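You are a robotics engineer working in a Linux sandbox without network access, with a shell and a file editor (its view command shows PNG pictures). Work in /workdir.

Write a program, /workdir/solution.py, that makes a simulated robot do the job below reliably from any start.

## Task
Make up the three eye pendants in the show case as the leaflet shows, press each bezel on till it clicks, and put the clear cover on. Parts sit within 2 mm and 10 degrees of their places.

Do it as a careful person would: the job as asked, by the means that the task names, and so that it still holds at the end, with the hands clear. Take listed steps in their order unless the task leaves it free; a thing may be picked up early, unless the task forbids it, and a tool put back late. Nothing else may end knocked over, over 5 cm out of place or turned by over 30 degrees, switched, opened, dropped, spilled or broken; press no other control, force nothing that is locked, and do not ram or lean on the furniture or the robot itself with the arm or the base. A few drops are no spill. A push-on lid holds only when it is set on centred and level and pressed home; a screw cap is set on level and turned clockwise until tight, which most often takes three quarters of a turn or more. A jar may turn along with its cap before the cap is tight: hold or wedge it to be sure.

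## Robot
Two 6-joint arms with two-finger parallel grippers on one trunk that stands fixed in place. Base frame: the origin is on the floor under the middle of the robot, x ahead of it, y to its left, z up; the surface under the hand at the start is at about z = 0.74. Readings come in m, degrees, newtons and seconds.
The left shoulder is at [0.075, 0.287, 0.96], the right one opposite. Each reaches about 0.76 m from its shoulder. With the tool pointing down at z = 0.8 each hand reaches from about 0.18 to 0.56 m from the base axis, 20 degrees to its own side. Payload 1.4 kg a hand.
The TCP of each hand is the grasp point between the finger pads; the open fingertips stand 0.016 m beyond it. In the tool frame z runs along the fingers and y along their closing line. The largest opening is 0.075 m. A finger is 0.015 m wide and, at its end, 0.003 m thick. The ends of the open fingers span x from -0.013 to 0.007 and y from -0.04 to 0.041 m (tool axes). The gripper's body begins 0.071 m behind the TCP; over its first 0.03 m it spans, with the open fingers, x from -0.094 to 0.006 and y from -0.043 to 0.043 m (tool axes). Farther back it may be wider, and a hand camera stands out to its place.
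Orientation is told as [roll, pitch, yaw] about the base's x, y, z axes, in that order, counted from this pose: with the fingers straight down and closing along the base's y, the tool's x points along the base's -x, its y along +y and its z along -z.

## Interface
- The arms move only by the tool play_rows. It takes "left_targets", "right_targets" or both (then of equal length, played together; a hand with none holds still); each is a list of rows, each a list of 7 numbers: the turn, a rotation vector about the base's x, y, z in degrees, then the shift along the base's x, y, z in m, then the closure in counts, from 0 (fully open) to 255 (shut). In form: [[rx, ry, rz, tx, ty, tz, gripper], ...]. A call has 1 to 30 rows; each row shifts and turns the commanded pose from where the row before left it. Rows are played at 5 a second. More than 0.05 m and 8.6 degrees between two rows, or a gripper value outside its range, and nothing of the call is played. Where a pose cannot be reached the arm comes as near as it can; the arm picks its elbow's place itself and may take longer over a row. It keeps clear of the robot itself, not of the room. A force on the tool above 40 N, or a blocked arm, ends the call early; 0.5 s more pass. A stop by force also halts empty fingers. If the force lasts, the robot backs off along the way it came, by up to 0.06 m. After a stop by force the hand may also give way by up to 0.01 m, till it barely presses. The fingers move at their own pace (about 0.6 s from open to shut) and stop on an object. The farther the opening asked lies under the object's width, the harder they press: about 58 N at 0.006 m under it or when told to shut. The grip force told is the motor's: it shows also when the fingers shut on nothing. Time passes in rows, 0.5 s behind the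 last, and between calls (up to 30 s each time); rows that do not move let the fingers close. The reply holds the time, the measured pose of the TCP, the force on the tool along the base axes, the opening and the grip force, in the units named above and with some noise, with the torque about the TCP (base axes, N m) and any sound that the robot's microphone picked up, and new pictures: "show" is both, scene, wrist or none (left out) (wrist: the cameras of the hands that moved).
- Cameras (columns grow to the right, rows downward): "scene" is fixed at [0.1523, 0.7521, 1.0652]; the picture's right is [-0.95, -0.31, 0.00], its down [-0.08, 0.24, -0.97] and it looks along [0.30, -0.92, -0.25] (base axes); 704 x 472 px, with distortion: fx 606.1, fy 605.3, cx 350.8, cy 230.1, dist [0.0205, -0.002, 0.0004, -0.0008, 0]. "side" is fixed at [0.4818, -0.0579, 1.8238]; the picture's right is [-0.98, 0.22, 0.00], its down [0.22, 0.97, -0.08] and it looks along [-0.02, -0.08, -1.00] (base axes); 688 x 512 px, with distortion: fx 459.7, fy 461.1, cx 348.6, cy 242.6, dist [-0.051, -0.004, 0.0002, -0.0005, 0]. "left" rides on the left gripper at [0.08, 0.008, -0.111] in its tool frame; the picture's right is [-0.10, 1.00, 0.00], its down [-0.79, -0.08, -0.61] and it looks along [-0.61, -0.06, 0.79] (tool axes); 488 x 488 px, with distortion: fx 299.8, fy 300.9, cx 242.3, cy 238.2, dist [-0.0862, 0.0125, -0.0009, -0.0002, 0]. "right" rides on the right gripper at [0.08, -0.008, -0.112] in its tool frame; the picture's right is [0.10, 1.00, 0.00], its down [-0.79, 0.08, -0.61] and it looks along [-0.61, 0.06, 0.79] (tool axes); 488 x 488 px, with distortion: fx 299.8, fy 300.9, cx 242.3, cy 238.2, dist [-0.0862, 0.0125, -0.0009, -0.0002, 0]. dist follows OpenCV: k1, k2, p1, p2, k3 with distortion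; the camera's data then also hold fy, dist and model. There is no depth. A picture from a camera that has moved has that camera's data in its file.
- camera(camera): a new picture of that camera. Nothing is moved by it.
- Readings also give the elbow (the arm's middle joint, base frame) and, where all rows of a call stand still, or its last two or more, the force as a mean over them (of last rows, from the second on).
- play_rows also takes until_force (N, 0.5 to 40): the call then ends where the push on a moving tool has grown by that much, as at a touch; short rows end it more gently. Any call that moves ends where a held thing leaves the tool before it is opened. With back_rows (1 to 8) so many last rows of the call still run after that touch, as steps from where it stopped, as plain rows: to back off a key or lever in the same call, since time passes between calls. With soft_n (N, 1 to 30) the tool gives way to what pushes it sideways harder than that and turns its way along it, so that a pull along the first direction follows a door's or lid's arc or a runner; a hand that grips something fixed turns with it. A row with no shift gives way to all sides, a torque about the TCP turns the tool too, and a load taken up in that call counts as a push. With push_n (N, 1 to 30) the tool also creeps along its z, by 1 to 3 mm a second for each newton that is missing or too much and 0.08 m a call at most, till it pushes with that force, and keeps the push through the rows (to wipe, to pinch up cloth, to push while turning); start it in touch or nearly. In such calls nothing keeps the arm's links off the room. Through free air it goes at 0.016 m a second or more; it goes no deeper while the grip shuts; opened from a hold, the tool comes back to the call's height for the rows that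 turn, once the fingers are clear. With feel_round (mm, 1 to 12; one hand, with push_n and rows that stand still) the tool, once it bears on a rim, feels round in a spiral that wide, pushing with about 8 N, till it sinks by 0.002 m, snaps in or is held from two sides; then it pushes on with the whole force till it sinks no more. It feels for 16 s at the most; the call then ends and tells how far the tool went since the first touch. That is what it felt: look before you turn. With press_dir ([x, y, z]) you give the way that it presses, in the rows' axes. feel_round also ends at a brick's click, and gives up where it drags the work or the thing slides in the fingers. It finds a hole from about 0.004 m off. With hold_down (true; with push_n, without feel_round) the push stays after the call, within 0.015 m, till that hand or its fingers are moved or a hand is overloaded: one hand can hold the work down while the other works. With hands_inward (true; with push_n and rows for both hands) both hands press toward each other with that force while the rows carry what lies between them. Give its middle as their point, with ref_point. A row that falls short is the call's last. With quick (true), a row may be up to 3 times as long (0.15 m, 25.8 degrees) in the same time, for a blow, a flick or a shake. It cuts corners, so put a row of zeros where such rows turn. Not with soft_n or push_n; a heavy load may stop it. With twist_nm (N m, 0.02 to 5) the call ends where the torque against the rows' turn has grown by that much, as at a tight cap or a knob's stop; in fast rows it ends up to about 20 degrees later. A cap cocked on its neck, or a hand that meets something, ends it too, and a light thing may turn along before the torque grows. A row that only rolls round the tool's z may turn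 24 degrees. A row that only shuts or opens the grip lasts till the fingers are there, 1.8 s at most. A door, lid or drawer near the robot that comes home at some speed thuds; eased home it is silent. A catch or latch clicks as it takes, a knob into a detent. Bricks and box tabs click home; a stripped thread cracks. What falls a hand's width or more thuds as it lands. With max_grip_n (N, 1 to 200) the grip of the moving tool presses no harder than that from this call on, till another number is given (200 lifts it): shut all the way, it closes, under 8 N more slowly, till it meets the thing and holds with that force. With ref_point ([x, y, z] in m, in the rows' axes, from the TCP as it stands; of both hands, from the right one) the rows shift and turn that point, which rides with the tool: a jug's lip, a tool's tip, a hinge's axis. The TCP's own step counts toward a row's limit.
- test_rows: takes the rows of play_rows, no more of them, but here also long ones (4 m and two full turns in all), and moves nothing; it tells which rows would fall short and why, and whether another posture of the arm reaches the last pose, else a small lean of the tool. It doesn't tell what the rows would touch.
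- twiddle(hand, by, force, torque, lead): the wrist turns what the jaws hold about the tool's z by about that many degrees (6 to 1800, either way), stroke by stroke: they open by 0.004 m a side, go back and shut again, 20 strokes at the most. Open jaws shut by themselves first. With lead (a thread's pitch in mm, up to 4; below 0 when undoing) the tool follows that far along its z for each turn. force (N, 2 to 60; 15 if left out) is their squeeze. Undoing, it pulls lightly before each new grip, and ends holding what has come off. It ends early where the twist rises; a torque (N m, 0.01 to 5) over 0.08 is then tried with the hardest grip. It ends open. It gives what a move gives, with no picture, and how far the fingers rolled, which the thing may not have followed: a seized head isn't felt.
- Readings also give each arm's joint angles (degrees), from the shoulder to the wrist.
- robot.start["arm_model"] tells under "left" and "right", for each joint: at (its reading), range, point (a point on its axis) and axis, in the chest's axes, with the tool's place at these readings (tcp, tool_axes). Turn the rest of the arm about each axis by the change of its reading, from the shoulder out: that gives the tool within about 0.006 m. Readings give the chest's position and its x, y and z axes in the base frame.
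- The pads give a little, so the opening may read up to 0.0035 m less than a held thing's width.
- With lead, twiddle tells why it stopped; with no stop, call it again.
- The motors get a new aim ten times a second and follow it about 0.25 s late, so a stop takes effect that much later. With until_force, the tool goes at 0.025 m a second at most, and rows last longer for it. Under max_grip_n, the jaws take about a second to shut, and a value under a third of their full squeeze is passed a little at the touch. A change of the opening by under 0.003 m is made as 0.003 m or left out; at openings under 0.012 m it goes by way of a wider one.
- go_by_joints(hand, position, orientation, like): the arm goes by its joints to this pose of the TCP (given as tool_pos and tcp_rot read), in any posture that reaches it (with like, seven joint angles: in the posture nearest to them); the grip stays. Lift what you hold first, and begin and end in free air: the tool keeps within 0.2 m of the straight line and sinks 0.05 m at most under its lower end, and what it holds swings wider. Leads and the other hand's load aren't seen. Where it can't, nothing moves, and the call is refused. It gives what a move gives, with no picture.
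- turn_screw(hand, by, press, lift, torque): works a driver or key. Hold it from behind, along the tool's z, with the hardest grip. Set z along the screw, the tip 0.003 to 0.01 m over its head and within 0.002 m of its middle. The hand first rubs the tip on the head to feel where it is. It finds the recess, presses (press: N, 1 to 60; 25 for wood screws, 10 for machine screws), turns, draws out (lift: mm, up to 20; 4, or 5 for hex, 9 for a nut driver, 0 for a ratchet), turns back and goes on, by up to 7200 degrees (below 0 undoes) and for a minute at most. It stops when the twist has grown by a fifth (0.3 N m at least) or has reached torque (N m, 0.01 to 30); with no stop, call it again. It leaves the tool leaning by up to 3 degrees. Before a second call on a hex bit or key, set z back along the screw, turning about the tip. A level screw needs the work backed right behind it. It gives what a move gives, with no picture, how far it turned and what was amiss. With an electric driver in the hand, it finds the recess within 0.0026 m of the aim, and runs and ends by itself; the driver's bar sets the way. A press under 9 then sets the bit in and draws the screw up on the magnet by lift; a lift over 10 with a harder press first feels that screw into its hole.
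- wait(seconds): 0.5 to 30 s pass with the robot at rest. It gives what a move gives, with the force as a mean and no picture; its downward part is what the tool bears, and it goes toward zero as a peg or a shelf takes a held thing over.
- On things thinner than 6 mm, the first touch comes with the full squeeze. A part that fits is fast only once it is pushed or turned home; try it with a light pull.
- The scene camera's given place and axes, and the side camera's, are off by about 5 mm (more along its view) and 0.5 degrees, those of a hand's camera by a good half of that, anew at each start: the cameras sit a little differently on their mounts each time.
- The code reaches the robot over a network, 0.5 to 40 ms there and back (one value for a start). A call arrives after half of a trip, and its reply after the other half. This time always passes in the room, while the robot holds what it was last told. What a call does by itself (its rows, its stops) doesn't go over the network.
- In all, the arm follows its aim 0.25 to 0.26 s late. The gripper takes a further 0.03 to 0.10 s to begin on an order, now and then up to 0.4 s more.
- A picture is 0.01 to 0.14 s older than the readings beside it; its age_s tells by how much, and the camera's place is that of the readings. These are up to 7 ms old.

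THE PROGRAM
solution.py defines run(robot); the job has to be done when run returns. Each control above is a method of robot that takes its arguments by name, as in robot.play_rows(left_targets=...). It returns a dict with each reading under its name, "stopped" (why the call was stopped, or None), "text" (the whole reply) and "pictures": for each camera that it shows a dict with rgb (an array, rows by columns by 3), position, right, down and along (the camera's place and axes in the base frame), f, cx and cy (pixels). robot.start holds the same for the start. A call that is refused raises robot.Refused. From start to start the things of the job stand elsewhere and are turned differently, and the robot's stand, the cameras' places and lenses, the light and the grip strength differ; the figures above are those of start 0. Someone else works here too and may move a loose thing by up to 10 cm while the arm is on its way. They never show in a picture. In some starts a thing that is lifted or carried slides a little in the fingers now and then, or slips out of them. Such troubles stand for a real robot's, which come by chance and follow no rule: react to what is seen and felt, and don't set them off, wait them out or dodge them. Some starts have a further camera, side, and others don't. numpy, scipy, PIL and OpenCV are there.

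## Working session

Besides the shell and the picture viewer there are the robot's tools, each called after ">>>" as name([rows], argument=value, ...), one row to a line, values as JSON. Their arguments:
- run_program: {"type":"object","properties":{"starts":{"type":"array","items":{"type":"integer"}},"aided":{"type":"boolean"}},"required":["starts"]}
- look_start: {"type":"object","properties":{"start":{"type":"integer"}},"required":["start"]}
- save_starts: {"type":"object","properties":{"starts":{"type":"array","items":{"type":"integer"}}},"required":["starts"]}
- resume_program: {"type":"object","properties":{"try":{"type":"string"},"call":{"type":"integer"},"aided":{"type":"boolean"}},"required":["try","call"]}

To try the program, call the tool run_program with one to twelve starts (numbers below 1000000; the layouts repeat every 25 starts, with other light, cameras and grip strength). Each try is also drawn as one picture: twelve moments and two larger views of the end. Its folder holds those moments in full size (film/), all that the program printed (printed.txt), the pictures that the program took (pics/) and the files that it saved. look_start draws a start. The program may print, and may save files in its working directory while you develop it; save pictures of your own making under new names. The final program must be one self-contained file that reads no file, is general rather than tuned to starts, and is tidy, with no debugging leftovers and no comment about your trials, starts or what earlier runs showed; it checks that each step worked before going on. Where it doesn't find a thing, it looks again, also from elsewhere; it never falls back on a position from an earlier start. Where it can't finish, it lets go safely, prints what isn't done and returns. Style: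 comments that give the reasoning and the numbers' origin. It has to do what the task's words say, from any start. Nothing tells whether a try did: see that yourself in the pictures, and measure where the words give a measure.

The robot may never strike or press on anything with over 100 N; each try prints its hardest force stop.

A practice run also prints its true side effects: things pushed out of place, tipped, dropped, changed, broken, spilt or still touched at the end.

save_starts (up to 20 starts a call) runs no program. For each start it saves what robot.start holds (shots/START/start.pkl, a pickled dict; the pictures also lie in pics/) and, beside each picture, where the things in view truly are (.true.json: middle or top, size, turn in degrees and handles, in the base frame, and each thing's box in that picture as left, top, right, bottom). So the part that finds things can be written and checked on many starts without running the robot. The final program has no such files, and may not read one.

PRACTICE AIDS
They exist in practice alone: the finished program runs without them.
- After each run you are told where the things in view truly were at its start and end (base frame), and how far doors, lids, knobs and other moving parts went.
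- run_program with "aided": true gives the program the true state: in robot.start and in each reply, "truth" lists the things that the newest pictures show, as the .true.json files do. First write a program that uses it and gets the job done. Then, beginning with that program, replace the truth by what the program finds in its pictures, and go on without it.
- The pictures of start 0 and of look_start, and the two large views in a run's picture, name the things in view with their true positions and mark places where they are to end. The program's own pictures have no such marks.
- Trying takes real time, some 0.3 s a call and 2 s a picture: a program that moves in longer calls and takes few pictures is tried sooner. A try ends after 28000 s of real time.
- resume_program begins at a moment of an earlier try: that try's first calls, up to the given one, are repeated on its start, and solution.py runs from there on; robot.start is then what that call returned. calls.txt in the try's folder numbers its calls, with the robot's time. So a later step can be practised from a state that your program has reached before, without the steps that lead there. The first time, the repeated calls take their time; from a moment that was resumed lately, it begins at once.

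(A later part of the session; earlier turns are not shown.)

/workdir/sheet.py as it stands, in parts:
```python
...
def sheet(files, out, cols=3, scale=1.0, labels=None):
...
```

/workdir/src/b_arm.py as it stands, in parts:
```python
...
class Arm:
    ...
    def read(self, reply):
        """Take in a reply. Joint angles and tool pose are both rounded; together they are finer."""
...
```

```bash
cd /workdir; cat src/c_view.py src/d_case.py
```

```text
# ---------------------------------------------------------------- where the hands truly are

class Rig:
    """Kalman filter for what the readings do not show, and for the place of the case.

    For each arm it holds the joints' zero errors, their give under the arm's own weight and the
    camera's shift on its mount. Pictures of the case and of the fingertips correct them.
    """
    ZERO, GIVE, MOUNT = slice(0, 6), slice(6, 12), slice(12, 18)
    # Sizes of these errors, from fitting them to some hundred pictures of the case.
    USUAL_GIVE = np.array([0, 0.07, 0, 0.55, 1.2, 0]) * DEG
    SPREAD = np.r_[np.array([0.8, 1.5, 1.4, 1.4, 1.9, 2.7, 0, 0.05, 0.1, 0.2, 0.9, 0]) * DEG,
                   [0.3 * DEG] * 3, [4 * MM] * 3]
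    PLAY = 0.14 * DEG
    # Rough masses of the links behind joints 2 to 6, and their middles in the links' frames.
    MASSES = [(1.3, (0, 0, 0.13)), (1.0, (-0.03, 0, 0.12)), (0.45, (0, 0, 0.05)),
              (0.4, (0, 0, 0)), (0.7, (0.004, 0, 0.066))]

    def __init__(self, robot, arms):
        self.state = np.r_[np.tile(np.r_[np.zeros(6), self.USUAL_GIVE, np.zeros(6)], 2), np.zeros(3)]
        self.doubt = np.diag(np.r_[self.SPREAD, self.SPREAD, np.zeros(3)] ** 2)
        self.mounts = {}
        for arm in arms:
            picture = robot.start["pictures"][arm.name]
            axes = Rotation.from_matrix(np.array([picture[k] for k in ("right", "down", "along")]).T)
            self.mounts[arm] = inv(tool_pose(arm.side, arm.q)) @ frame(axes.as_matrix(), picture["position"])

    def own(self, arm):
        return self.state[:18] if arm.side > 0 else self.state[18:36]

    def error(self, arm, q):
        """How far each joint truly is from its reading."""
        frames = link_frames(arm.side, q)[:6]
        middles = np.array([carry(f, middle) for f, (_, middle) in zip(frames[1:], self.MASSES)])
        weights = np.outer([mass for mass, _ in self.MASSES], -9.81 * Z)
        moments = np.cumsum(np.cross(middles, weights)[::-1], 0)[::-1]
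        moments -= np.cross([f[:3, 3] for f in frames[1:]], np.cumsum(weights[::-1], 0)[::-1])
        torque = np.r_[0, [m @ f[:3, :3] @ axis for m, f, axis in zip(moments, frames[1:], JOINT_AXES[1:])]]
        return self.own(arm)[self.ZERO] + self.own(arm)[self.GIVE] * torque

    def tool(self, arm, q=None):
        q = arm.q if q is None else q
        return tool_pose(arm.side, q + self.error(arm, q))

    def joints(self, arm, pose):
        """The readings at which the tool truly has this pose."""
        q = solve_joints(arm.side, pose)
        return q - self.error(arm, q - self.error(arm, q))

    def mount(self, arm):
        return self.mounts[arm] @ small(self.own(arm)[self.MOUNT])

    def camera(self, arm, q):
        return self.tool(arm, q) @ self.mount(arm)

    @property
    def case(self):
        """The case's frame: on the table under its middle, x along it, the rings' gaps toward +y."""
        x, y, yaw = self.state[36:]
        return frame(turn(Z, yaw), (x, y, TABLE))

    def put_case(self, pose):
        """Start afresh on the case, at about this pose."""
        self.state[36:] = *pose[:2, 3], heading(pose[:3, 0])
        self.doubt[36:], self.doubt[:, 36:] = 0, 0
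        self.loosen_case(0.03, 10 * DEG)

    def loosen_case(self, shift, twist):
        self.doubt[36:, 36:] += np.diag(np.square([shift, shift, twist]))

    def slope(self, miss):
        """Derivative of miss() by the state."""
        base, columns = miss(), []
        for k in range(len(self.state)):
            self.state[k] += 1e-6
            columns.append((miss() - base) / 1e-6)
            self.state[k] -= 1e-6
        return np.array(columns).T

    def learn(self, miss, noise):
        """Take in a measurement: miss() is zero but for noise of this covariance."""
        before = self.state.copy()
        for _ in range(2):
            slope = self.slope(miss)
            gain = self.doubt @ slope.T @ inv(slope @ self.doubt @ slope.T + noise)
            self.state = before - gain @ (miss() + slope @ (before - self.state))
        self.doubt -= gain @ slope @ self.doubt

    def play(self, arm, q, pose):
        """Covariance that the joints' play gives to a pose seen from the hand, in that pose's axes."""
        effect = np.kron(np.eye(2), pose[:3, :3].T) @ jacobian(
            arm.side, q, (inv(self.tool(arm, q)) @ pose)[:3, 3])
        return effect @ effect.T * self.PLAY**2


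# ---------------------------------------------------------------- pictures

TABLE_COLOUR = np.array([0.8, 0.9, 1.0], np.float32)


class View:
    """A picture of a hand's camera, scaled so that the blue-grey table has TABLE_COLOUR."""

    def __init__(self, rig, arm, picture):
        self.rig, self.arm, self.q, self.opening = rig, arm, arm.q.copy(), arm.opening
        self.focal = np.array([picture["f"], picture.get("fy", picture["f"])])
        self.centre = np.array([picture["cx"], picture["cy"]])
        self.dist = np.array(picture.get("dist", np.zeros(5)), float)
        rgb = picture["rgb"].astype(np.float32)
        self.size = np.array(rgb.shape[1::-1])
        self.hand = self.hand_mask()
        # The table is the bluest large thing in sight.
        colours = cv2.blur(rgb, (5, 5))[~self.hand][::7]
        colours = colours[colours[:, 2] > 0.5 * np.percentile(colours[:, 2], 90)]
        blueness = np.log((colours[:, 2] + 1) / (colours[:, 0] + 1))
        table = np.median(colours[blueness > np.percentile(blueness, 93) - 0.15], 0)
        self.image = rgb * (TABLE_COLOUR / np.maximum(table, 1))

    @property
    def pose(self):
        return self.rig.camera(self.arm, self.q)

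    def pixels(self, points):
        """Pixels of points in the camera's frame."""
        flat = np.clip(points[..., :2] / np.maximum(points[..., 2:], 1e-3), -1.4, 1.4)
        x, y, r2 = flat[..., 0], flat[..., 1], (flat**2).sum(-1)
        k1, k2, p1, p2, k3 = self.dist
        bulge = 1 + r2 * (k1 + r2 * (k2 + r2 * k3))
        return np.stack([x * bulge + 2 * p1 * x * y + p2 * (r2 + 2 * x * x),
                         y * bulge + p1 * (r2 + 2 * y * y) + 2 * p2 * x * y], -1) * self.focal + self.centre

    def sample(self, pixels, image=None):
        return cv2.remap(self.image if image is None else image, np.float32(pixels), None,
                         cv2.INTER_CUBIC, borderMode=cv2.BORDER_REPLICATE)

    def shows(self, pixels, hidden=None):
        """Whether these pixels are in the picture and not hidden (by the hand, if no mask is given)."""
        at = np.clip(np.round(pixels).astype(int), 0, self.size - 1)
        hidden = self.hand if hidden is None else hidden
        return ((pixels > 2) & (pixels < self.size - 3)).all(-1) & ~hidden[at[..., 1], at[..., 0]]

    def covered(self, shapes, margin):
        """Mask of these convex shapes (each a set of points in the camera's frame), widened by pixels."""
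        mask = np.zeros(self.size[::-1], np.uint8)
        for points in shapes:
            cv2.fillConvexPoly(mask, cv2.convexHull(np.round(self.pixels(points)).astype(np.int32)), 1)
        return cv2.dilate(mask, np.ones((2 * margin + 1,) * 2)) > 0

    def hand_mask(self):
        fingers = hand_outline(self.opening + 1e-4)
        fingers = fingers[fingers[:, 0] < 0.01]
        body = [(x, y, z) for x in (-0.094, 0.008) for y in (-0.075, 0.075) for z in (-0.052, -0.11)]
        shapes = (fingers[fingers[:, 1] < 0], fingers[fingers[:, 1] > 0], body)
        return self.covered([carry(inv(self.rig.mount(self.arm)), shape) for shape in shapes], 2)

    def from_above(self, corner, shape, step, height):
        """The level plane at this height as a map (rows along x), and where on it the picture shows."""
        grid = np.stack([*np.indices(shape) * step + np.reshape(corner, (2, 1, 1)),
                         np.full(shape, height)], -1)
        pixels = self.pixels(carry(inv(self.pose), grid))
        return self.sample(pixels), self.shows(pixels)

    def find_edges(self, pixels, normals, colours, reach):
        """The strongest edge within reach pixels of each point, across its line, and its strength.

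        A row of colours weighs red, green and blue to something that rises along the normal;
        a row of zeros stands for any change.
        """
        steps = np.arange(-reach - 1.5, reach + 1.6, 0.5)
        line = pixels[:, None] + steps[:, None] * normals[:, None]
        beside = normals[:, None, ::-1] * [1, -1]
        profile = (self.sample(line - beside) + self.sample(line) + self.sample(line + beside)) / 3
        change, steps = profile[:, 4:] - profile[:, :-4], steps[2:-2]
        rise = np.where(colours.any(1)[:, None], (change * colours[:, None]).sum(-1), norm(change, axis=-1))
        peaks = (rise[:, 1:-1] >= rise[:, :-2]) & (rise[:, 1:-1] >= rise[:, 2:])
        best = np.argmax(peaks * rise[:, 1:-1] * np.exp(-0.7 * (steps[1:-1] / reach) ** 2), 1)
        each = np.arange(len(best))
        before, top, after = (rise[each, best + k] for k in range(3))
        finer = np.clip((before - after) / np.minimum(2 * (before - 2 * top + after), -1e-6), -1, 1)
        return pixels + (steps[best + 1] + 0.5 * finer)[:, None] * normals, top * peaks[each, best]


class Fit:
    """A model's edges fitted to a view, starting from a pose (base frame) with this covariance.

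    edges(eye) gives points, their lines' directions and colour weights in the model's frame, as seen
    from eye. The search narrows through reaches (pixels). Results: pose, info (inverse covariance
    from the picture alone), count of points in sight, and share of those that lie on an edge.
    """
    # Neighbouring points err alike, so each counts as less sure than its 0.25 pixel of scatter.
    NOISE = 1.0

    def __init__(self, view, edges, pose, doubt, reaches, hidden=None, faint=0.035):
        camera = view.pose
        start = seen = inv(camera) @ pose
        prior = inv(doubt + 1e-12 * np.eye(6))
        for reach in reaches:
            points, lines, colours = edges(inv(seen)[:3, 3])
            pixels = view.pixels(carry(seen, points))
            along = view.pixels(carry(seen, points + 1e-4 * lines)) - pixels
            normals = along[:, ::-1] * [-1, 1] / (norm(along, axis=1)[:, None] + 1e-12)
            hits, strength = view.find_edges(pixels, normals, colours, reach)
            sight = view.shows(pixels, hidden)
            used = sight & view.shows(hits, hidden) & (strength > faint)
            for _ in range(4):
                miss = ((hits - view.pixels(carry(seen, points))) * normals).sum(1)
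                slope = np.array([((hits - view.pixels(carry(seen @ small(1e-6 * e), points))) * normals).sum(1)
                                  - miss for e in np.eye(6)]).T / -1e-6
                weight = used / (1 + (miss / (0.25 * reach)) ** 2) / self.NOISE**2
                self.info = slope.T @ (slope * weight[:, None])
                pull = slope.T @ (weight * miss) - prior @ twist_of(inv(start) @ seen)
                seen = seen @ small(np.linalg.solve(self.info + prior, pull))
        self.pose, self.seen = camera @ seen, seen
        self.count = sight.sum()
        self.share = (used & (np.abs(miss) < 0.8)).sum() / max(self.count, 1)
        self.trace = pixels, used, miss, sight  #DBG


def spread(tilt, twist, across, up):
    """Covariance of a pose whose z stands upright."""
    return np.diag(np.square([tilt, tilt, twist, across, across, up]))


def outline(circles, angles, eye, side):
    """Points and directions of the outline that circles (radius, height) round z have from eye.

    side is 1 for the outline of a body and -1 for that of a hole through it.
    """
    circles, out = np.asarray(circles), level(angles)
    points = out[:, None] * circles[:, :1] + Z * circles[:, 1:]
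    rays = points - eye
    best = np.argmax(side * np.arctan2((rays * out[:, None]).sum(-1), -rays[..., 2]), 1)
    return points[np.arange(len(angles)), best], level(angles + np.pi / 2)


def box_sides(half, counts):
    """Points along a level rectangle, their lines' directions and the outward normals."""
    parts = []
    for k, out in enumerate(level(np.arange(4) * np.pi / 2)):
        line = np.cross(Z, out)
        offsets = np.linspace(-1, 1, counts[1 - k % 2]) * (half[1 - k % 2] - 0.004)
        points = out * half[k % 2] + np.outer(offsets, line)
        parts.append(np.stack(np.broadcast_arrays(points, line, out)))
    return np.concatenate(parts, 1)


def box_corners(half, low, high):
    return np.array([(x * half[0], y * half[1], z) for x in (-1, 1) for y in (-1, 1) for z in (low, high)])


def find_fingertips(rig, arm, views):
    """Correct the camera's mount by the open fingertips, which are dark in every view."""
    brightest = np.percentile([view.image.mean(2) for view in views], 70, axis=0).astype(np.float32)
    tips = TIP + np.outer([-1, 1], Y) * (views[0].opening / 2 + 1.5 * MM)

    def expected():
        return views[0].pixels(carry(inv(rig.mount(arm)), tips))

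    found = []
    for corner in expected() - 35:
        grid = np.stack(np.meshgrid(*np.arange(280)[None] / 4 + corner[:, None]), -1)
        patch = views[0].sample(grid, brightest)
        dark = patch < (np.percentile(patch, 2) + np.median(patch[:40])) / 2
        _, labels = cv2.connectedComponents(dark.astype(np.uint8))
        if not dark[-1].any():
            raise Trouble(f"the {arm.name} camera does not show the fingertips")
        rows, columns = np.nonzero(labels == np.argmax(np.bincount(labels[-1][dark[-1]])))
        found.append(corner + np.array([columns[rows < rows.min() + 10].mean(), rows.min()]) / 4)
    rig.learn(lambda: (expected() - found).ravel(), np.eye(4) * 0.3**2)
    for view in views:
        view.hand = view.hand_mask()


# ---------------------------------------------------------------- the case

# Measured in pictures: a wooden base, a red pad on it, and on that three brass rings with a gap.
BASE_HALF, BASE_TOP = np.array([96, 43]) * MM, 17.3 * MM
PAD_HALF, PAD_TOP = np.array([87, 32.8]) * MM, 26 * MM
RING_TOP = 30 * MM
RING = np.array([(24.6, 26), (24.6, 30), (20.7, 30), (20, 29.2), (20, 26)]) * MM
SEATS = np.array([(x, -3, 26) for x in (-56.5, 0, 56.5)]) * MM


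def case_edges(view, pose):
    """The case's edges for Fit, with colour weights suited to this picture."""
    # Red less a multiple of green is high on the pad, and zero on brass whether lit or shaded.
    spokes = SEATS[:, None, None] + 4 * MM * Z + (level(np.linspace(120, 420, 30) * DEG)[:, None]
                                                   * np.linspace(16, 29, 14)[:, None] * MM)
    pixels = view.pixels(carry(inv(view.pose) @ pose, spokes.reshape(90, 14, 3)))
    colours = view.sample(pixels)
    green = colours[..., 1] * (view.shows(pixels) & (colours[..., 0] > 1.2 * colours[..., 2]))
    brass = colours[np.arange(90), green.argmax(1)][green.max(1) >= np.percentile(green.max(1), 60)]
    ratio = np.clip(np.median(brass[:, 0] / (brass[:, 1] + 0.01)), 0.9, 1.6)
    into_pad, out_of_pad, onto_table = np.array([(1, -ratio, 0), (-0.45, ratio, 0), (0, 0, 0.5)])

    def edges(eye):
        parts = []
        for seat in SEATS * [1, 1, 0]:
            for side in (1, -1):
                points, lines = outline(RING, np.linspace(118, 422, 40) * DEG, eye - seat, side)
                parts.append((points + seat, lines, np.tile(side * into_pad, (len(points), 1))))
        for half, low, high, colour in ((PAD_HALF, BASE_TOP, PAD_TOP, out_of_pad),
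                                        (BASE_HALF, 0, BASE_TOP, onto_table)):
            points, lines, out = box_sides(half, (24, 10))
            facing = ((eye - points) * out).sum(1) > 0
            points = points + np.outer(np.where(facing, low, high), Z)
            # The pad hides the base's far edges from a low eye; the base's foot is lost in its shadow.
            sight = points + (eye - points) * (PAD_TOP - BASE_TOP) / (eye[2] - BASE_TOP)
            keep = (half is PAD_HALF) | ~facing & (np.abs(sight[:, :2]) > PAD_HALF + 2 * MM).any(1)
            parts.append((points[keep], lines[keep], np.tile(colour, (keep.sum(), 1))))
        return [np.vstack(column) for column in zip(*parts)]

    return edges


def red_patches(view):
    """Pose and area of each large red patch, taken to lie at the height of the pad."""
    step, corner = 2 * MM, view.pose[:2, 3] - 0.45
    top, shown = view.from_above(corner, (450, 450), step, TABLE + PAD_TOP)
    red = shown & (top[..., 0] > 2.4 * top[..., 1] + 0.02) & (top[..., 0] > 1.8 * top[..., 2])
    red = cv2.morphologyEx(red.astype(np.uint8), cv2.MORPH_CLOSE, np.ones((7, 7)))
    for contour in cv2.findContours(red, cv2.RETR_EXTERNAL, cv2.CHAIN_APPROX_NONE)[0]:
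        if cv2.contourArea(contour) * step**2 > PAD_HALF.prod():
            (column, row), (wide, high), angle = cv2.minAreaRect(contour)
            yaw = (90 if wide > high else 0) * DEG - angle * DEG
            yield frame(turn(Z, yaw), (*corner + np.array([row, column]) * step, TABLE))


def fit_case(view, pose, doubt, wide, hidden=None):
    if wide:
        pose = Fit(view, case_edges(view, pose), pose, doubt, (16, 12, 9, 7, 5), hidden).pose
    return Fit(view, case_edges(view, pose), pose, doubt, (5, 4, 3, 2, 2), hidden)


def spot_case(views):
    """The best fit of the case in these views, with no idea of where it is: (view, fit) or None."""
    best, most = None, 0
    for view in views:
        for patch in red_patches(view):
            for fit in (fit_case(view, patch @ frame(turn(Z, flip)), spread(4 * DEG, 8 * DEG, 0.015, 0.01), True)
                        for flip in (0, np.pi)):
                if fit.share > 0.72 and fit.count > 150 and fit.share**3 * fit.count > most:
                    best, most = (view, fit), fit.share**3 * fit.count
    return best


def learn_case(view, fit):
    rig = view.rig
    noise = (inv(fit.info + 1e-6 * np.eye(6)) + spread(0.25 * DEG, 0.1 * DEG, 0.3 * MM, 0.3 * MM)
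             + rig.play(view.arm, view.q, fit.pose))
    rig.learn(lambda: twist_of(inv(view.pose @ fit.seen) @ rig.case), noise)


def follow_case(view, hidden=None):
    """Fit the case where it is thought to be, and learn from that. None if it is not there."""
    rig, expected = view.rig, inv(view.pose) @ view.rig.case
    slope = rig.slope(lambda: twist_of(inv(view.pose @ expected) @ rig.case))
    doubt = slope @ rig.doubt @ slope.T + rig.play(view.arm, view.q, rig.case) + spread(0.2 * DEG, 0.2 * DEG, MM, 0.5 * MM)
    for wide in (False, True):
        fit = fit_case(view, rig.case, doubt * (9 if wide else 1), wide, hidden)
        if fit.share > 0.72 and fit.count > 50:
            learn_case(view, fit)
            return fit
    return None
```

```bash
cd /workdir; cat dev_log.py data.py dev.py t1.py e8.py mock.py
```

```text
# ---- development only
import pickle, time
NOTES = []
class Logged:
    def __init__(s, robot):
        s.robot, s.start, s.Refused, s.calls = robot, robot.start, robot.Refused, []
    def __getattr__(s, name):
        def call(**k):
            r = getattr(s.robot, name)(**k)
            s.calls.append((name, k, {**r, 'pictures': {c: {a: b for a, b in p.items() if a != 'rgb'} for c, p in r.get('pictures', {}).items()}}))
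            return r
        return call
def dbg(*a, **k):
    NOTES.append((len(ROBOT.calls) if ROBOT else 0, a, k))
    if a:
        with np.printoptions(precision=2, suppress=True, linewidth=200):
            print(len(ROBOT.calls) if ROBOT else 0, *[round(float(x), 2) if isinstance(x, (float, np.floating)) else x for x in a], file=OUT, flush=True)
ROBOT = None
OUT = None
_run = run
def run(robot):
    global ROBOT, OUT
    ROBOT = Logged(robot); OUT = open('out.txt', 'w'); t = time.process_time()
    try: _run(ROBOT)
    finally:
        dbg('cpu', time.process_time() - t)
        pickle.dump(dict(start={**robot.start, 'pictures': {c: {a: b for a, b in p.items() if a != 'rgb'} for c, p in robot.start['pictures'].items()}}, calls=ROBOT.calls, notes=NOTES), open('log.pkl', 'wb'))
"""load logged runs"""
import pickle,cv2,numpy as np,glob,os
def load(d):
    L=pickle.load(open(d+'/log.pkl','rb')); L['dir']=d
    files=sorted(f for f in glob.glob(d+'/pics/*.png') if not os.path.basename(f).startswith('000')); L['files']={}
    groups={}
    for f in files: groups.setdefault(int(os.path.basename(f).split('_')[0]),[]).append(f)
    nums=sorted(groups); idx=[i+1 for i,c in enumerate(L['calls']) if c[2].get('pictures')]
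    L['num']={0:0,**dict(zip(idx,nums[-len(idx):] if idx else []))}
    return L
def pic(L,n,cam=None):
    "picture dict of call n (1-based; 0 = start)"
    P=(L['calls'][n-1][2] if n else L['start'])['pictures']; cam=cam or list(P)[0]
    return {**P[cam],'rgb':cv2.imread('%s/pics/%03d_%s.png'%(L['dir'],L['num'][n],cam))[...,::-1].copy()}
"""offline helpers: program namespace + rebuilding rig/views from logs"""
import glob,sys,os,pickle,cv2,numpy as np
from data import *
from sheet import sheet
np.set_printoptions(precision=2,suppress=True,linewidth=190)
def dbg(*a,**k): pass
for f in sorted(glob.glob('/workdir/src/[a-z]_*.py')): exec(compile(open(f).read(),f,'exec'))
class Stub:
    def __init__(s,L): s.start=L['start']
def rebuild(L):
    robot=Stub(L); arms={n:Arm(robot,n) for n in('left','right')}; rig=Rig(robot,arms.values()); views=[]
    for n,(name,kw,r) in enumerate(L['calls'],1):
        if 'time' in r:
            for a in arms.values(): a.read(r)
        for c in r.get('pictures',{}):
            if c in arms: v=View(rig,arms[c],pic(L,n,c)); v.n=n; v.truth=r.get('truth',[]); views.append(v)
    return rig,arms,views
def show(v,fits=(),sc=2,mask=None,crop=None,gain=150):
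    im=np.clip(255*np.clip(v.image[...,::-1]*gain/255,0,1)**.8,0,255).astype(np.uint8); im=cv2.resize(im,None,fx=sc,fy=sc,interpolation=cv2.INTER_CUBIC)
    if mask is not None: cv2.drawContours(im,cv2.findContours(cv2.resize(mask.astype(np.uint8),None,fx=sc,fy=sc,interpolation=0),1,1)[0],-1,(255,255,0))
    for f in fits:
        for p,u,m,s in zip(*f.trace):
            if s: cv2.circle(im,tuple(np.round(((p+.5)*sc-.5)*8).astype(int)),8,(0,255,0) if u and abs(m)<.8 else (255,0,255),-1,cv2.LINE_AA,3)
    if crop is not None: im=cv2.getRectSubPix(im,(int(crop[2]*sc),int(crop[3]*sc)),(float(crop[0]*sc),float(crop[1]*sc)))
    return im
def truths(L):
    "all truth entries seen, by name"
    out={}
    for r in [L['start']]+[c[2] for c in L['calls']]:
        for t in r.get('truth',[]): out.setdefault((t['name'],tuple(np.round(t['centre'],2))),t)
    return list(out.values())
from dev import *
import time
def calibrate(L,verbose=False):
    rig,arms,views=rebuild(L); c=[t for t in truths(L) if t['name']=='show case'][0]
    for a in arms.values(): find_fingertips(rig,a,[v for v in views if v.arm is a][:6])
    line=[]; S=views[:6]+views[9:15]
    b=spot_case(S); rig.put_case(b[1].pose); learn_case(*b)
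    for a in sorted(arms.values(),key=lambda a:a is not b[0].arm):
        V=[v for v in views if v.arm is a]
        if a is not b[0].arm:
            b2=spot_case(V[:7]); learn_case(*b2)
        for v in V[6:]+V[:6]:
            f=follow_case(v); v.fit=f; line.append('%.2f'%f.share if f else '-')
    if verbose: print(L['dir'][-7:],*line,'err',(rig.case[:2,3]-c['centre'][:2])*1e3,round(wrap(rig.state[38]-c['yaw']*DEG)/DEG,1))
    return rig,arms,views
if __name__=='__main__':
    R=[]
    for d in sorted(glob.glob('runs/012_*')):
        rig,arms,views=calibrate(load(d),True)
        R+=[np.r_[twist_of(inv(v.pose@v.fit.seen)@rig.case)*np.repeat([1/DEG,1e3],3)] for v in views if v.fit]
    print(np.std(R,0))
def run(robot):
    arms=[Arm(robot,n) for n in('left','right')]
    for a in arms: a.park()
    case=([t for t in robot.start['truth'] if t['name']=='show case']+[dict(centre=[.5,0,.755])])[0]; P=np.array(case['centre'])+[0,0,.01]
    for a in arms:
        for b,r,z,l in((-12,.30,.97,0),(-12,.46,.96,12),(-10,.54,.94,28),(24,.54,.94,28),(28,.46,.96,12),(32,.30,.97,0)):
            a.travel(a.posture(b*DEG,r,z,l*DEG)); robot.camera(camera=a.name); dbg('survey',a.name,q=a.q)
        az=heading(P-SHOULDER*[1,a.side,1])
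        psi,lean,dist=[g.ravel() for g in np.meshgrid(np.arange(-60,61,10)*DEG,np.arange(-10,46,5)*DEG,[.2,.24,.28])]
        A=hand_axes(az+psi,lean); d=np.array([-np.sin(16*DEG),0,np.cos(16*DEG)])
        O=P-np.einsum('nij,nj->ni',A,dist[:,None]*d+[.08,0,-.111]); Q=solve_joints(a.side,frame(A,O)); ok=in_range(Q)&(O[:,2]>.835)
        for wp,wl in((0,0),(-50,20),(50,20)):
            k=np.argmin(((psi/DEG-wp)/2)**2+(lean/DEG-wl)**2+(dist-.2)*2000+1e6*~ok)
            a.travel(Q[k]); robot.camera(camera=a.name); dbg('case',a.name,psi[k]/DEG,lean[k]/DEG,dist[k],ok[k],q=a.q)
        a.park()
import glob,json,pickle,numpy as np,runpy,sys
from scipy.spatial.transform import Rotation
B=runpy.run_path('/workdir/src/a_base.py')
class Mock:
    class Refused(Exception): pass
    def __init__(s,n=0):
        s.start=pickle.load(open(f'/workdir/shots/{n}/start.pkl','rb')); s.start['truth']=[t for f in glob.glob(f'/workdir/shots/{n}/pics/*side.true.json') for t in json.load(open(f))['things']]; s.r=dict(s.start); s.n=0;s.rows=0
        s.T={h:B['frame'](Rotation.from_euler('xyz',s.r[h+'_tcp_rot'],degrees=True).as_matrix()@np.diag([-1,1,-1]),s.r[h+'_tool_pos']) for h in('left','right')}
    def play_rows(s,**k):
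        s.n+=1; s.r=dict(s.r,stopped=None,text='')
        for h,sd in(('left',1),('right',-1)):
            rows=k.get(h+'_targets')
            if not rows: continue
            assert len(rows)<=30; s.rows+=len(rows)
            for r in rows:
                assert np.linalg.norm(r[:3])<8.6 and np.linalg.norm(r[3:6])<.05,r
                T=s.T[h]; T[:3,:3]=Rotation.from_rotvec(r[:3],degrees=True).as_matrix()@T[:3,:3]; T[:3,3]+=r[3:6]
                q=B['solve_joints'](sd,T); qd=np.degrees(q)
                if np.abs(B['tool_pose'](sd,q)-T).max()>1e-3 or abs(qd[3])>88 or abs(qd[5])>118: print('OUT',h,qd.round(),T[:3,3])
                if T[2,3]<.745: print('LOW',T[:3,3])
            s.r[h+'_tool_pos']=T[:3,3].tolist(); s.r[h+'_tcp_rot']=Rotation.from_matrix(T[:3,:3]@np.diag([-1,1,-1])).as_euler('xyz',degrees=True).tolist()
            s.r[h+'_joint angles']=np.insert(qd*np.where([1,0,0,0,1,1],-sd,1)+[0,0,0,0,90,0],2,0).tolist()
        return s.r
    def wait(s,**k): return s.r
    def camera(s,camera): return s.r
if __name__=='__main__':
    import os; os.chdir('/workdir/tmp')
    for n in sys.argv[1:] or [0]:
        m=Mock(int(n)); runpy.run_path('/workdir/solution.py')['run'](m); print('calls',m.n,'rows',m.rows)
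```

```bash
cd /workdir; ls runs runs/004_start0/pics runs/008_start0/pics | head -90; cat sheet.py; cat t3.py | head -50
```

```text
runs:
004_start0
005_start10
005_start21
005_start5
005_start9
006_start1
006_start4
007_start1
008_start0
009_start0
010_start0
010_start1
010_start4
011_start0
011_start1
011_start4
012_start10
012_start13
012_start14
012_start19
012_start20
012_start22
012_start27
012_start3
012_start32
012_start41

runs/004_start0/pics:
000_left.json
000_left.png
000_right.json
000_right.png
000_scene.json
000_scene.png
000_side.json
000_side.png
002_right.json
002_right.png
003_right.json
003_right.png
059_right.json
059_right.png
060_right.json
060_right.png
061_right.json
061_right.png
062_right.json
062_right.png
062_scene.json
062_scene.png
063_right.json
063_right.png
064_right.json
064_right.png
067_right.json
067_right.png
067_scene.json
067_scene.png
068_right.json
068_right.png
069_right.json
069_right.png
070_right.json
070_right.png
073_left.json
073_left.png
074_left.json
074_left.png
074_scene.json
074_scene.png
076_left.json
076_left.png

runs/008_start0/pics:
000_left.json
000_left.png
000_right.json
000_right.png
000_scene.json
000_scene.png
000_side.json
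000_side.png
003_left.json
003_left.png
003_scene.json
003_scene.png
004_left.json
004_left.png
004_scene.json
import sys, cv2, numpy as np
def sheet(files, out, cols=3, scale=1.0, labels=None):
    ims=[cv2.imread(f) if isinstance(f,str) else f for f in files]
    ims=[cv2.resize(i,None,fx=scale,fy=scale,interpolation=cv2.INTER_AREA if scale<1 else cv2.INTER_CUBIC) for i in ims]
    h=max(i.shape[0] for i in ims); w=max(i.shape[1] for i in ims)
    rows=(len(ims)+cols-1)//cols
    S=np.zeros((rows*h,cols*w,3),np.uint8)
    for k,i in enumerate(ims):
        r,c=divmod(k,cols); S[r*h:r*h+i.shape[0],c*w:c*w+i.shape[1]]=i
        if labels: cv2.putText(S,str(labels[k]),(c*w+4,r*h+16),0,0.55,(0,255,255),1,cv2.LINE_AA)
    cv2.imwrite(out,S)
from dev import *
import dev
# collect views with fits
cache='tmp/caseviews.pkl'
V=[]
for d in sorted(glob.glob('runs/012_*')):
    L=load(d); rig,arms,views=rebuild(L)
    for v in views[6:9]+views[15:18]:
        fs=[fit_case(v,p@frame(turn(Z,fl)),spread(4*DEG,8*DEG,.015,.01),True) for p in red_patches(v) for fl in(0,np.pi)]
        f=max(fs,key=lambda f:f.share) if fs else None
        if f and f.share>.6: v.f0=f; v.key=(d[-2:],v.arm.name[0]); v.raw=v.image.copy(); V.append(v)
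print(len(V))
for gam in(1,1.5,2.2):
  for k2 in(1,1.4,2,4):
    out={}; allr=[]
    for v in V:
        v.image=np.maximum(v.raw,0)**gam; e0=case_edges(v,v.f0.pose)
        def ed(eye):
            p,l,c=e0(eye); c=c.copy(); c[:240,1]*=k2; c[:240]/=k2; return p,l,c
        f=Fit(v,ed,v.f0.pose,spread(4*DEG,8*DEG,.015,.01),(3,2,2),faint=.01); pix,used,miss,sight=f.trace
        sg=np.tile(np.repeat([1,-1],40),3); u=used[:240]; m=miss[:240]*sg; b=np.median(m[u])
        out.setdefault(v.key,[]).append(b); allr.append(1.48*np.median(np.abs(m[u]-b)))
    B=np.array([np.mean(x) for x in out.values()]); print(gam,k2,'bleed mean %.2f sd %.2f'%(B.mean(),B.std()),'scatter %.2f max %.2f'%(np.mean(allr),np.max(allr)))
```

View /workdir/start0/pics/000_side.png

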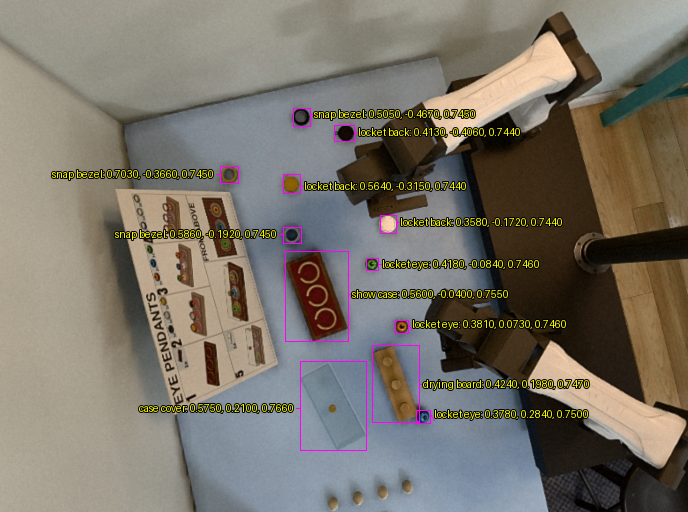

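```bash
cd /workdir; python - <<'E'
import re
s=open('src/d_case.py').read()
s=s.replace('''    # Red less a multiple of green is high on the pad, and zero on brass whether lit or shaded.
''','''    # Red less a multiple of green is high on the pad and low on brass, whether lit or shaded.
''').replace("np.array([(1, -ratio, 0), (-0.45, ratio, 0), (0, 0, 0.5)])","np.array([(0.6, -ratio, 0), (-0.45, ratio, 0), (0, 0, 0.5)])")
open('src/d_case.py','w').write(s)
E
time python t1.py; python - <<'E'
import sys; sys.path.insert(0,'/workdir')
from sheet import sheet
import glob
f=['/workdir/runs/004_start0/pics/%s.png'%n for n in('059_right','060_right','061_right','062_right','063_right','064_right','067_right','068_right','069_right','070_right','073_left','074_left')]
sheet(f,'/workdir/tmp/s.png',4,.8)
E
```

```text
start10 0.94 0.88 0.92 - - - - 0.99 0.97 0.86 0.94 0.91 - - - 0.96 0.84 0.83 err [5.04 4.98] -0.4
start13 0.95 0.91 0.94 - - - 0.91 0.91 0.90 0.92 0.92 0.89 - - - 0.95 0.87 0.84 err [11.95 -0.91] 0.4
start14 0.97 0.93 0.95 0.88 - - 0.95 0.93 0.86 0.91 0.86 0.94 - - - 0.86 0.90 - err [ 6.26 15.16] 2.1
start19 0.92 0.91 0.96 0.93 - - - - 0.92 0.91 0.96 0.95 - - - - 0.98 0.91 err [ 4.19 -1.69] -0.9
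start20 0.91 0.89 0.93 0.94 - - 0.96 0.96 0.94 0.91 0.96 0.98 - - - 0.96 0.98 0.96 err [ 5.96 -4.53] 0.1
start22 0.89 0.92 0.92 0.96 - - 0.99 0.92 0.94 0.94 0.87 0.92 0.83 - - 0.95 0.82 0.87 err [-2.28 -2.23] -0.1
start27 0.98 0.95 0.89 0.99 1.00 - 0.97 0.96 - - 0.87 0.94 - - - 0.91 0.75 - err [-9.17  4.01] 0.6
_start3 0.89 0.96 0.96 0.98 - - 0.94 0.92 0.95 0.87 0.89 0.91 - - - 0.93 0.87 0.98 err [4.57 5.7 ] 0.8
start32 0.95 0.88 0.91 - - - 0.95 0.92 0.98 0.91 0.90 0.92 0.87 0.93 - 0.96 0.88 0.94 err [ 5.77 -4.63] -0.3
start41 0.90 0.88 0.80 - - - 0.88 0.91 - 0.98 0.92 0.85 0.85 0.89 - 0.90 0.90 0.90 err [-3.31 -2.46] -0.2
[0.18 0.13 0.09 1.06 1.03 1.22]
real	0m38.468s
user	0m38.265s
sys	0m0.937s
```

View /workdir/tmp/s.png

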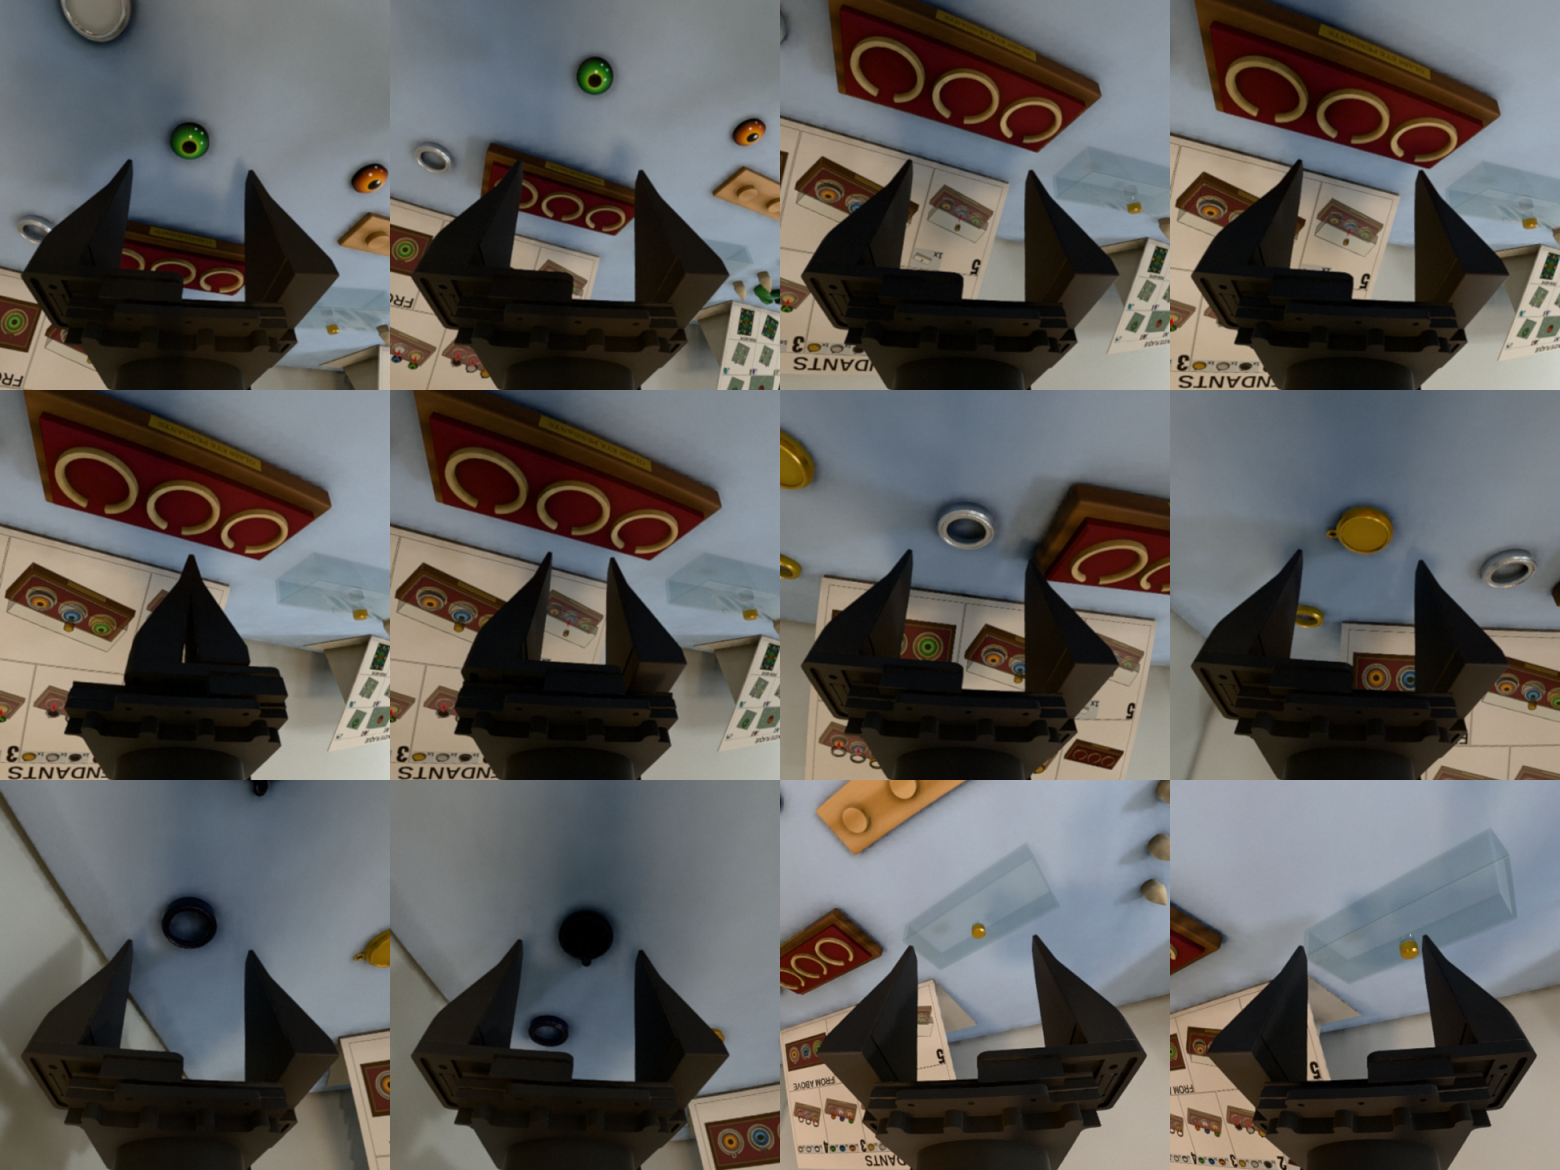

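```bash
cd /workdir; ls runs/008_start0/pics/*.png | xargs -n1 basename | tr '\n' ' '; python - <<'E'
import sys; sys.path.insert(0,'/workdir')
from sheet import sheet
import glob,cv2,numpy as np
f=[x for x in sorted(glob.glob('/workdir/runs/008_start0/pics/*.png')) if ('left' in x or 'right' in x) and '000' not in x]
ims=[np.clip(cv2.imread(x)[0:260,112:372]*1.4,0,255).astype(np.uint8) for x in f]
sheet(ims,'/workdir/tmp/s.png',5,1.2,[x[-13:-4] for x in f])
E
```

```text
000_left.png 000_right.png 000_scene.png 000_side.png 003_left.png 003_scene.png 004_left.png 004_scene.png 005_left.png 005_scene.png 008_left.png 008_scene.png 009_left.png 009_scene.png 010_left.png 010_scene.png 016_right.png 018_right.png 021_right.png 025_right.png 027_right.png 029_right.png 033_right.png 035_right.png 038_right.png 042_right.png 044_right.png 046_right.png 049_right.png 
```

View /workdir/tmp/s.png

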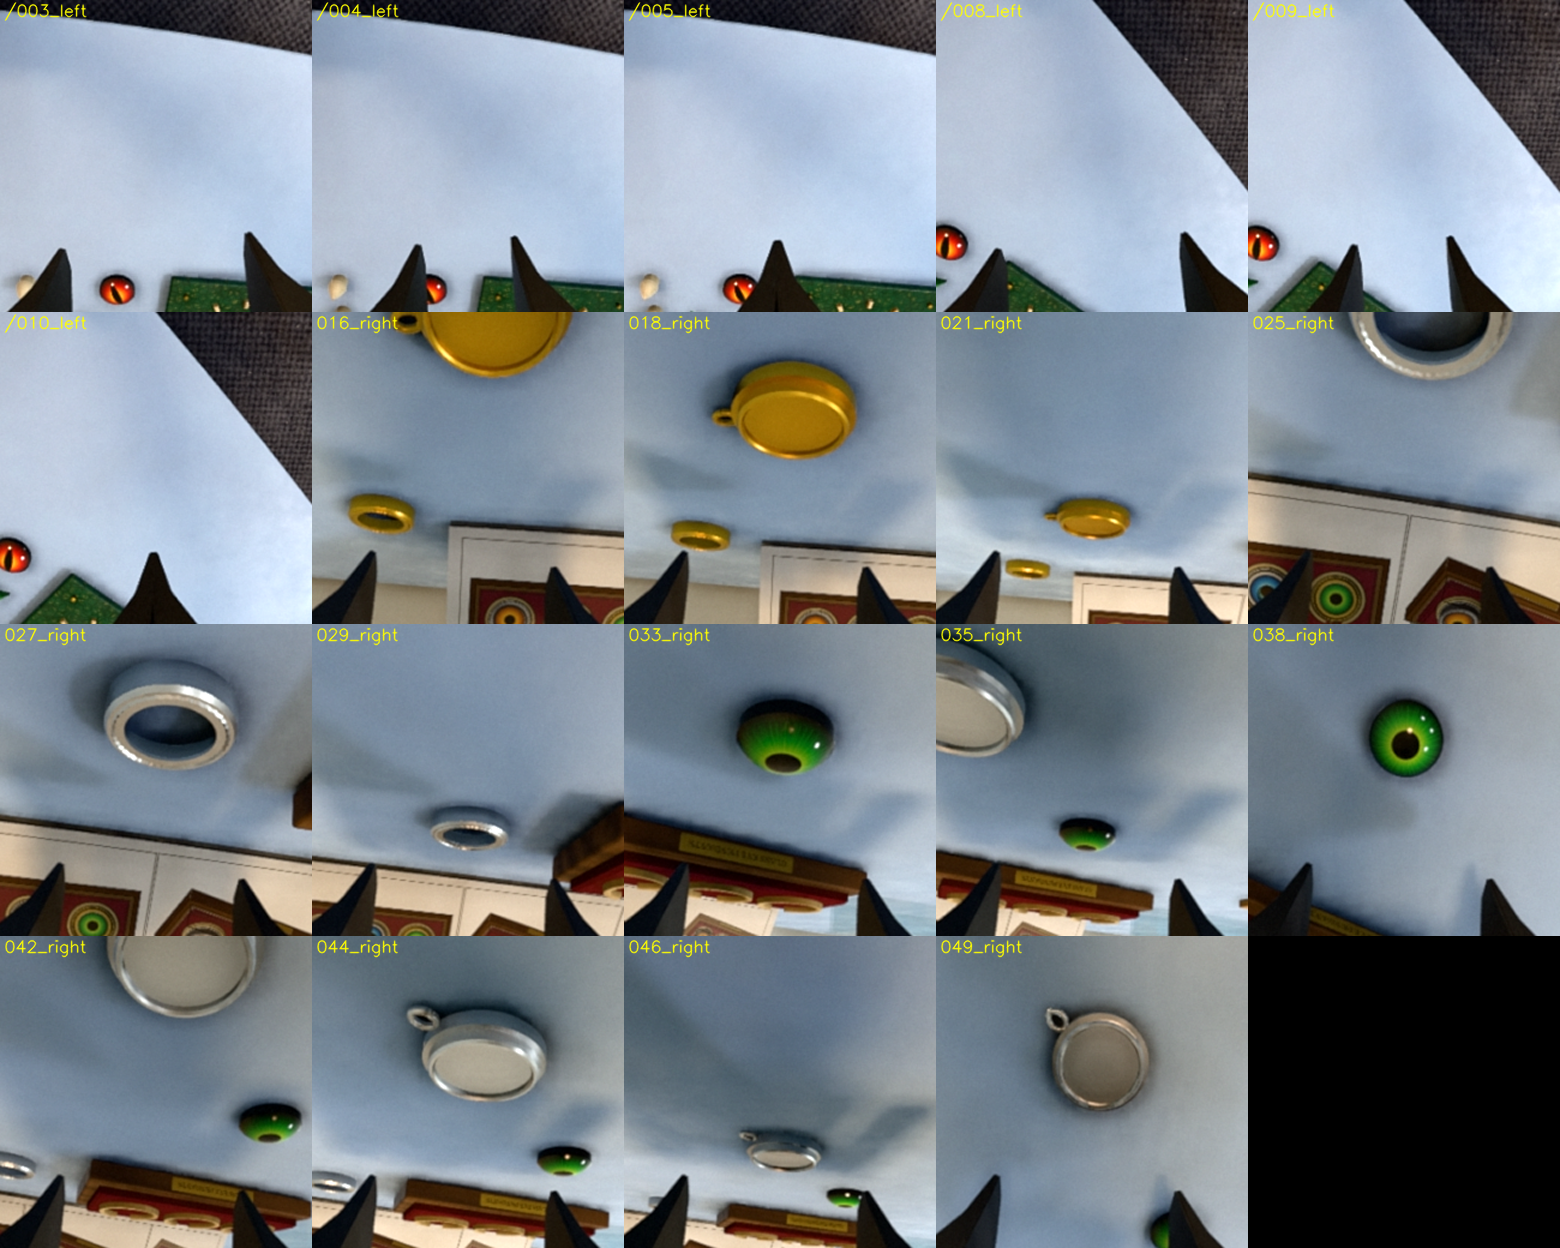

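```bash
cd /workdir; python - <<'E'
import sys; sys.path.insert(0,'/workdir')
from sheet import sheet
import glob,cv2,numpy as np
ims=[]
for n,(x,y) in (('018',(790-312*2,410-312)),('044',(480-312,1055-936)),('027',(170,715-624)),('033',(785-624,738-624))):
    im=cv2.imread('/workdir/runs/008_start0/pics/%s_right.png'%n)
    c=(112+x/1.2,y/1.2); p=cv2.getRectSubPix(im,(140,110),c)
    ims.append(np.clip(cv2.resize(p,None,fx=5.5,fy=5.5,interpolation=cv2.INTER_CUBIC)*1.5,0,255).astype(np.uint8))
sheet(ims,'/workdir/tmp/s.png',2,1)
E
```

```text
(no output)
```

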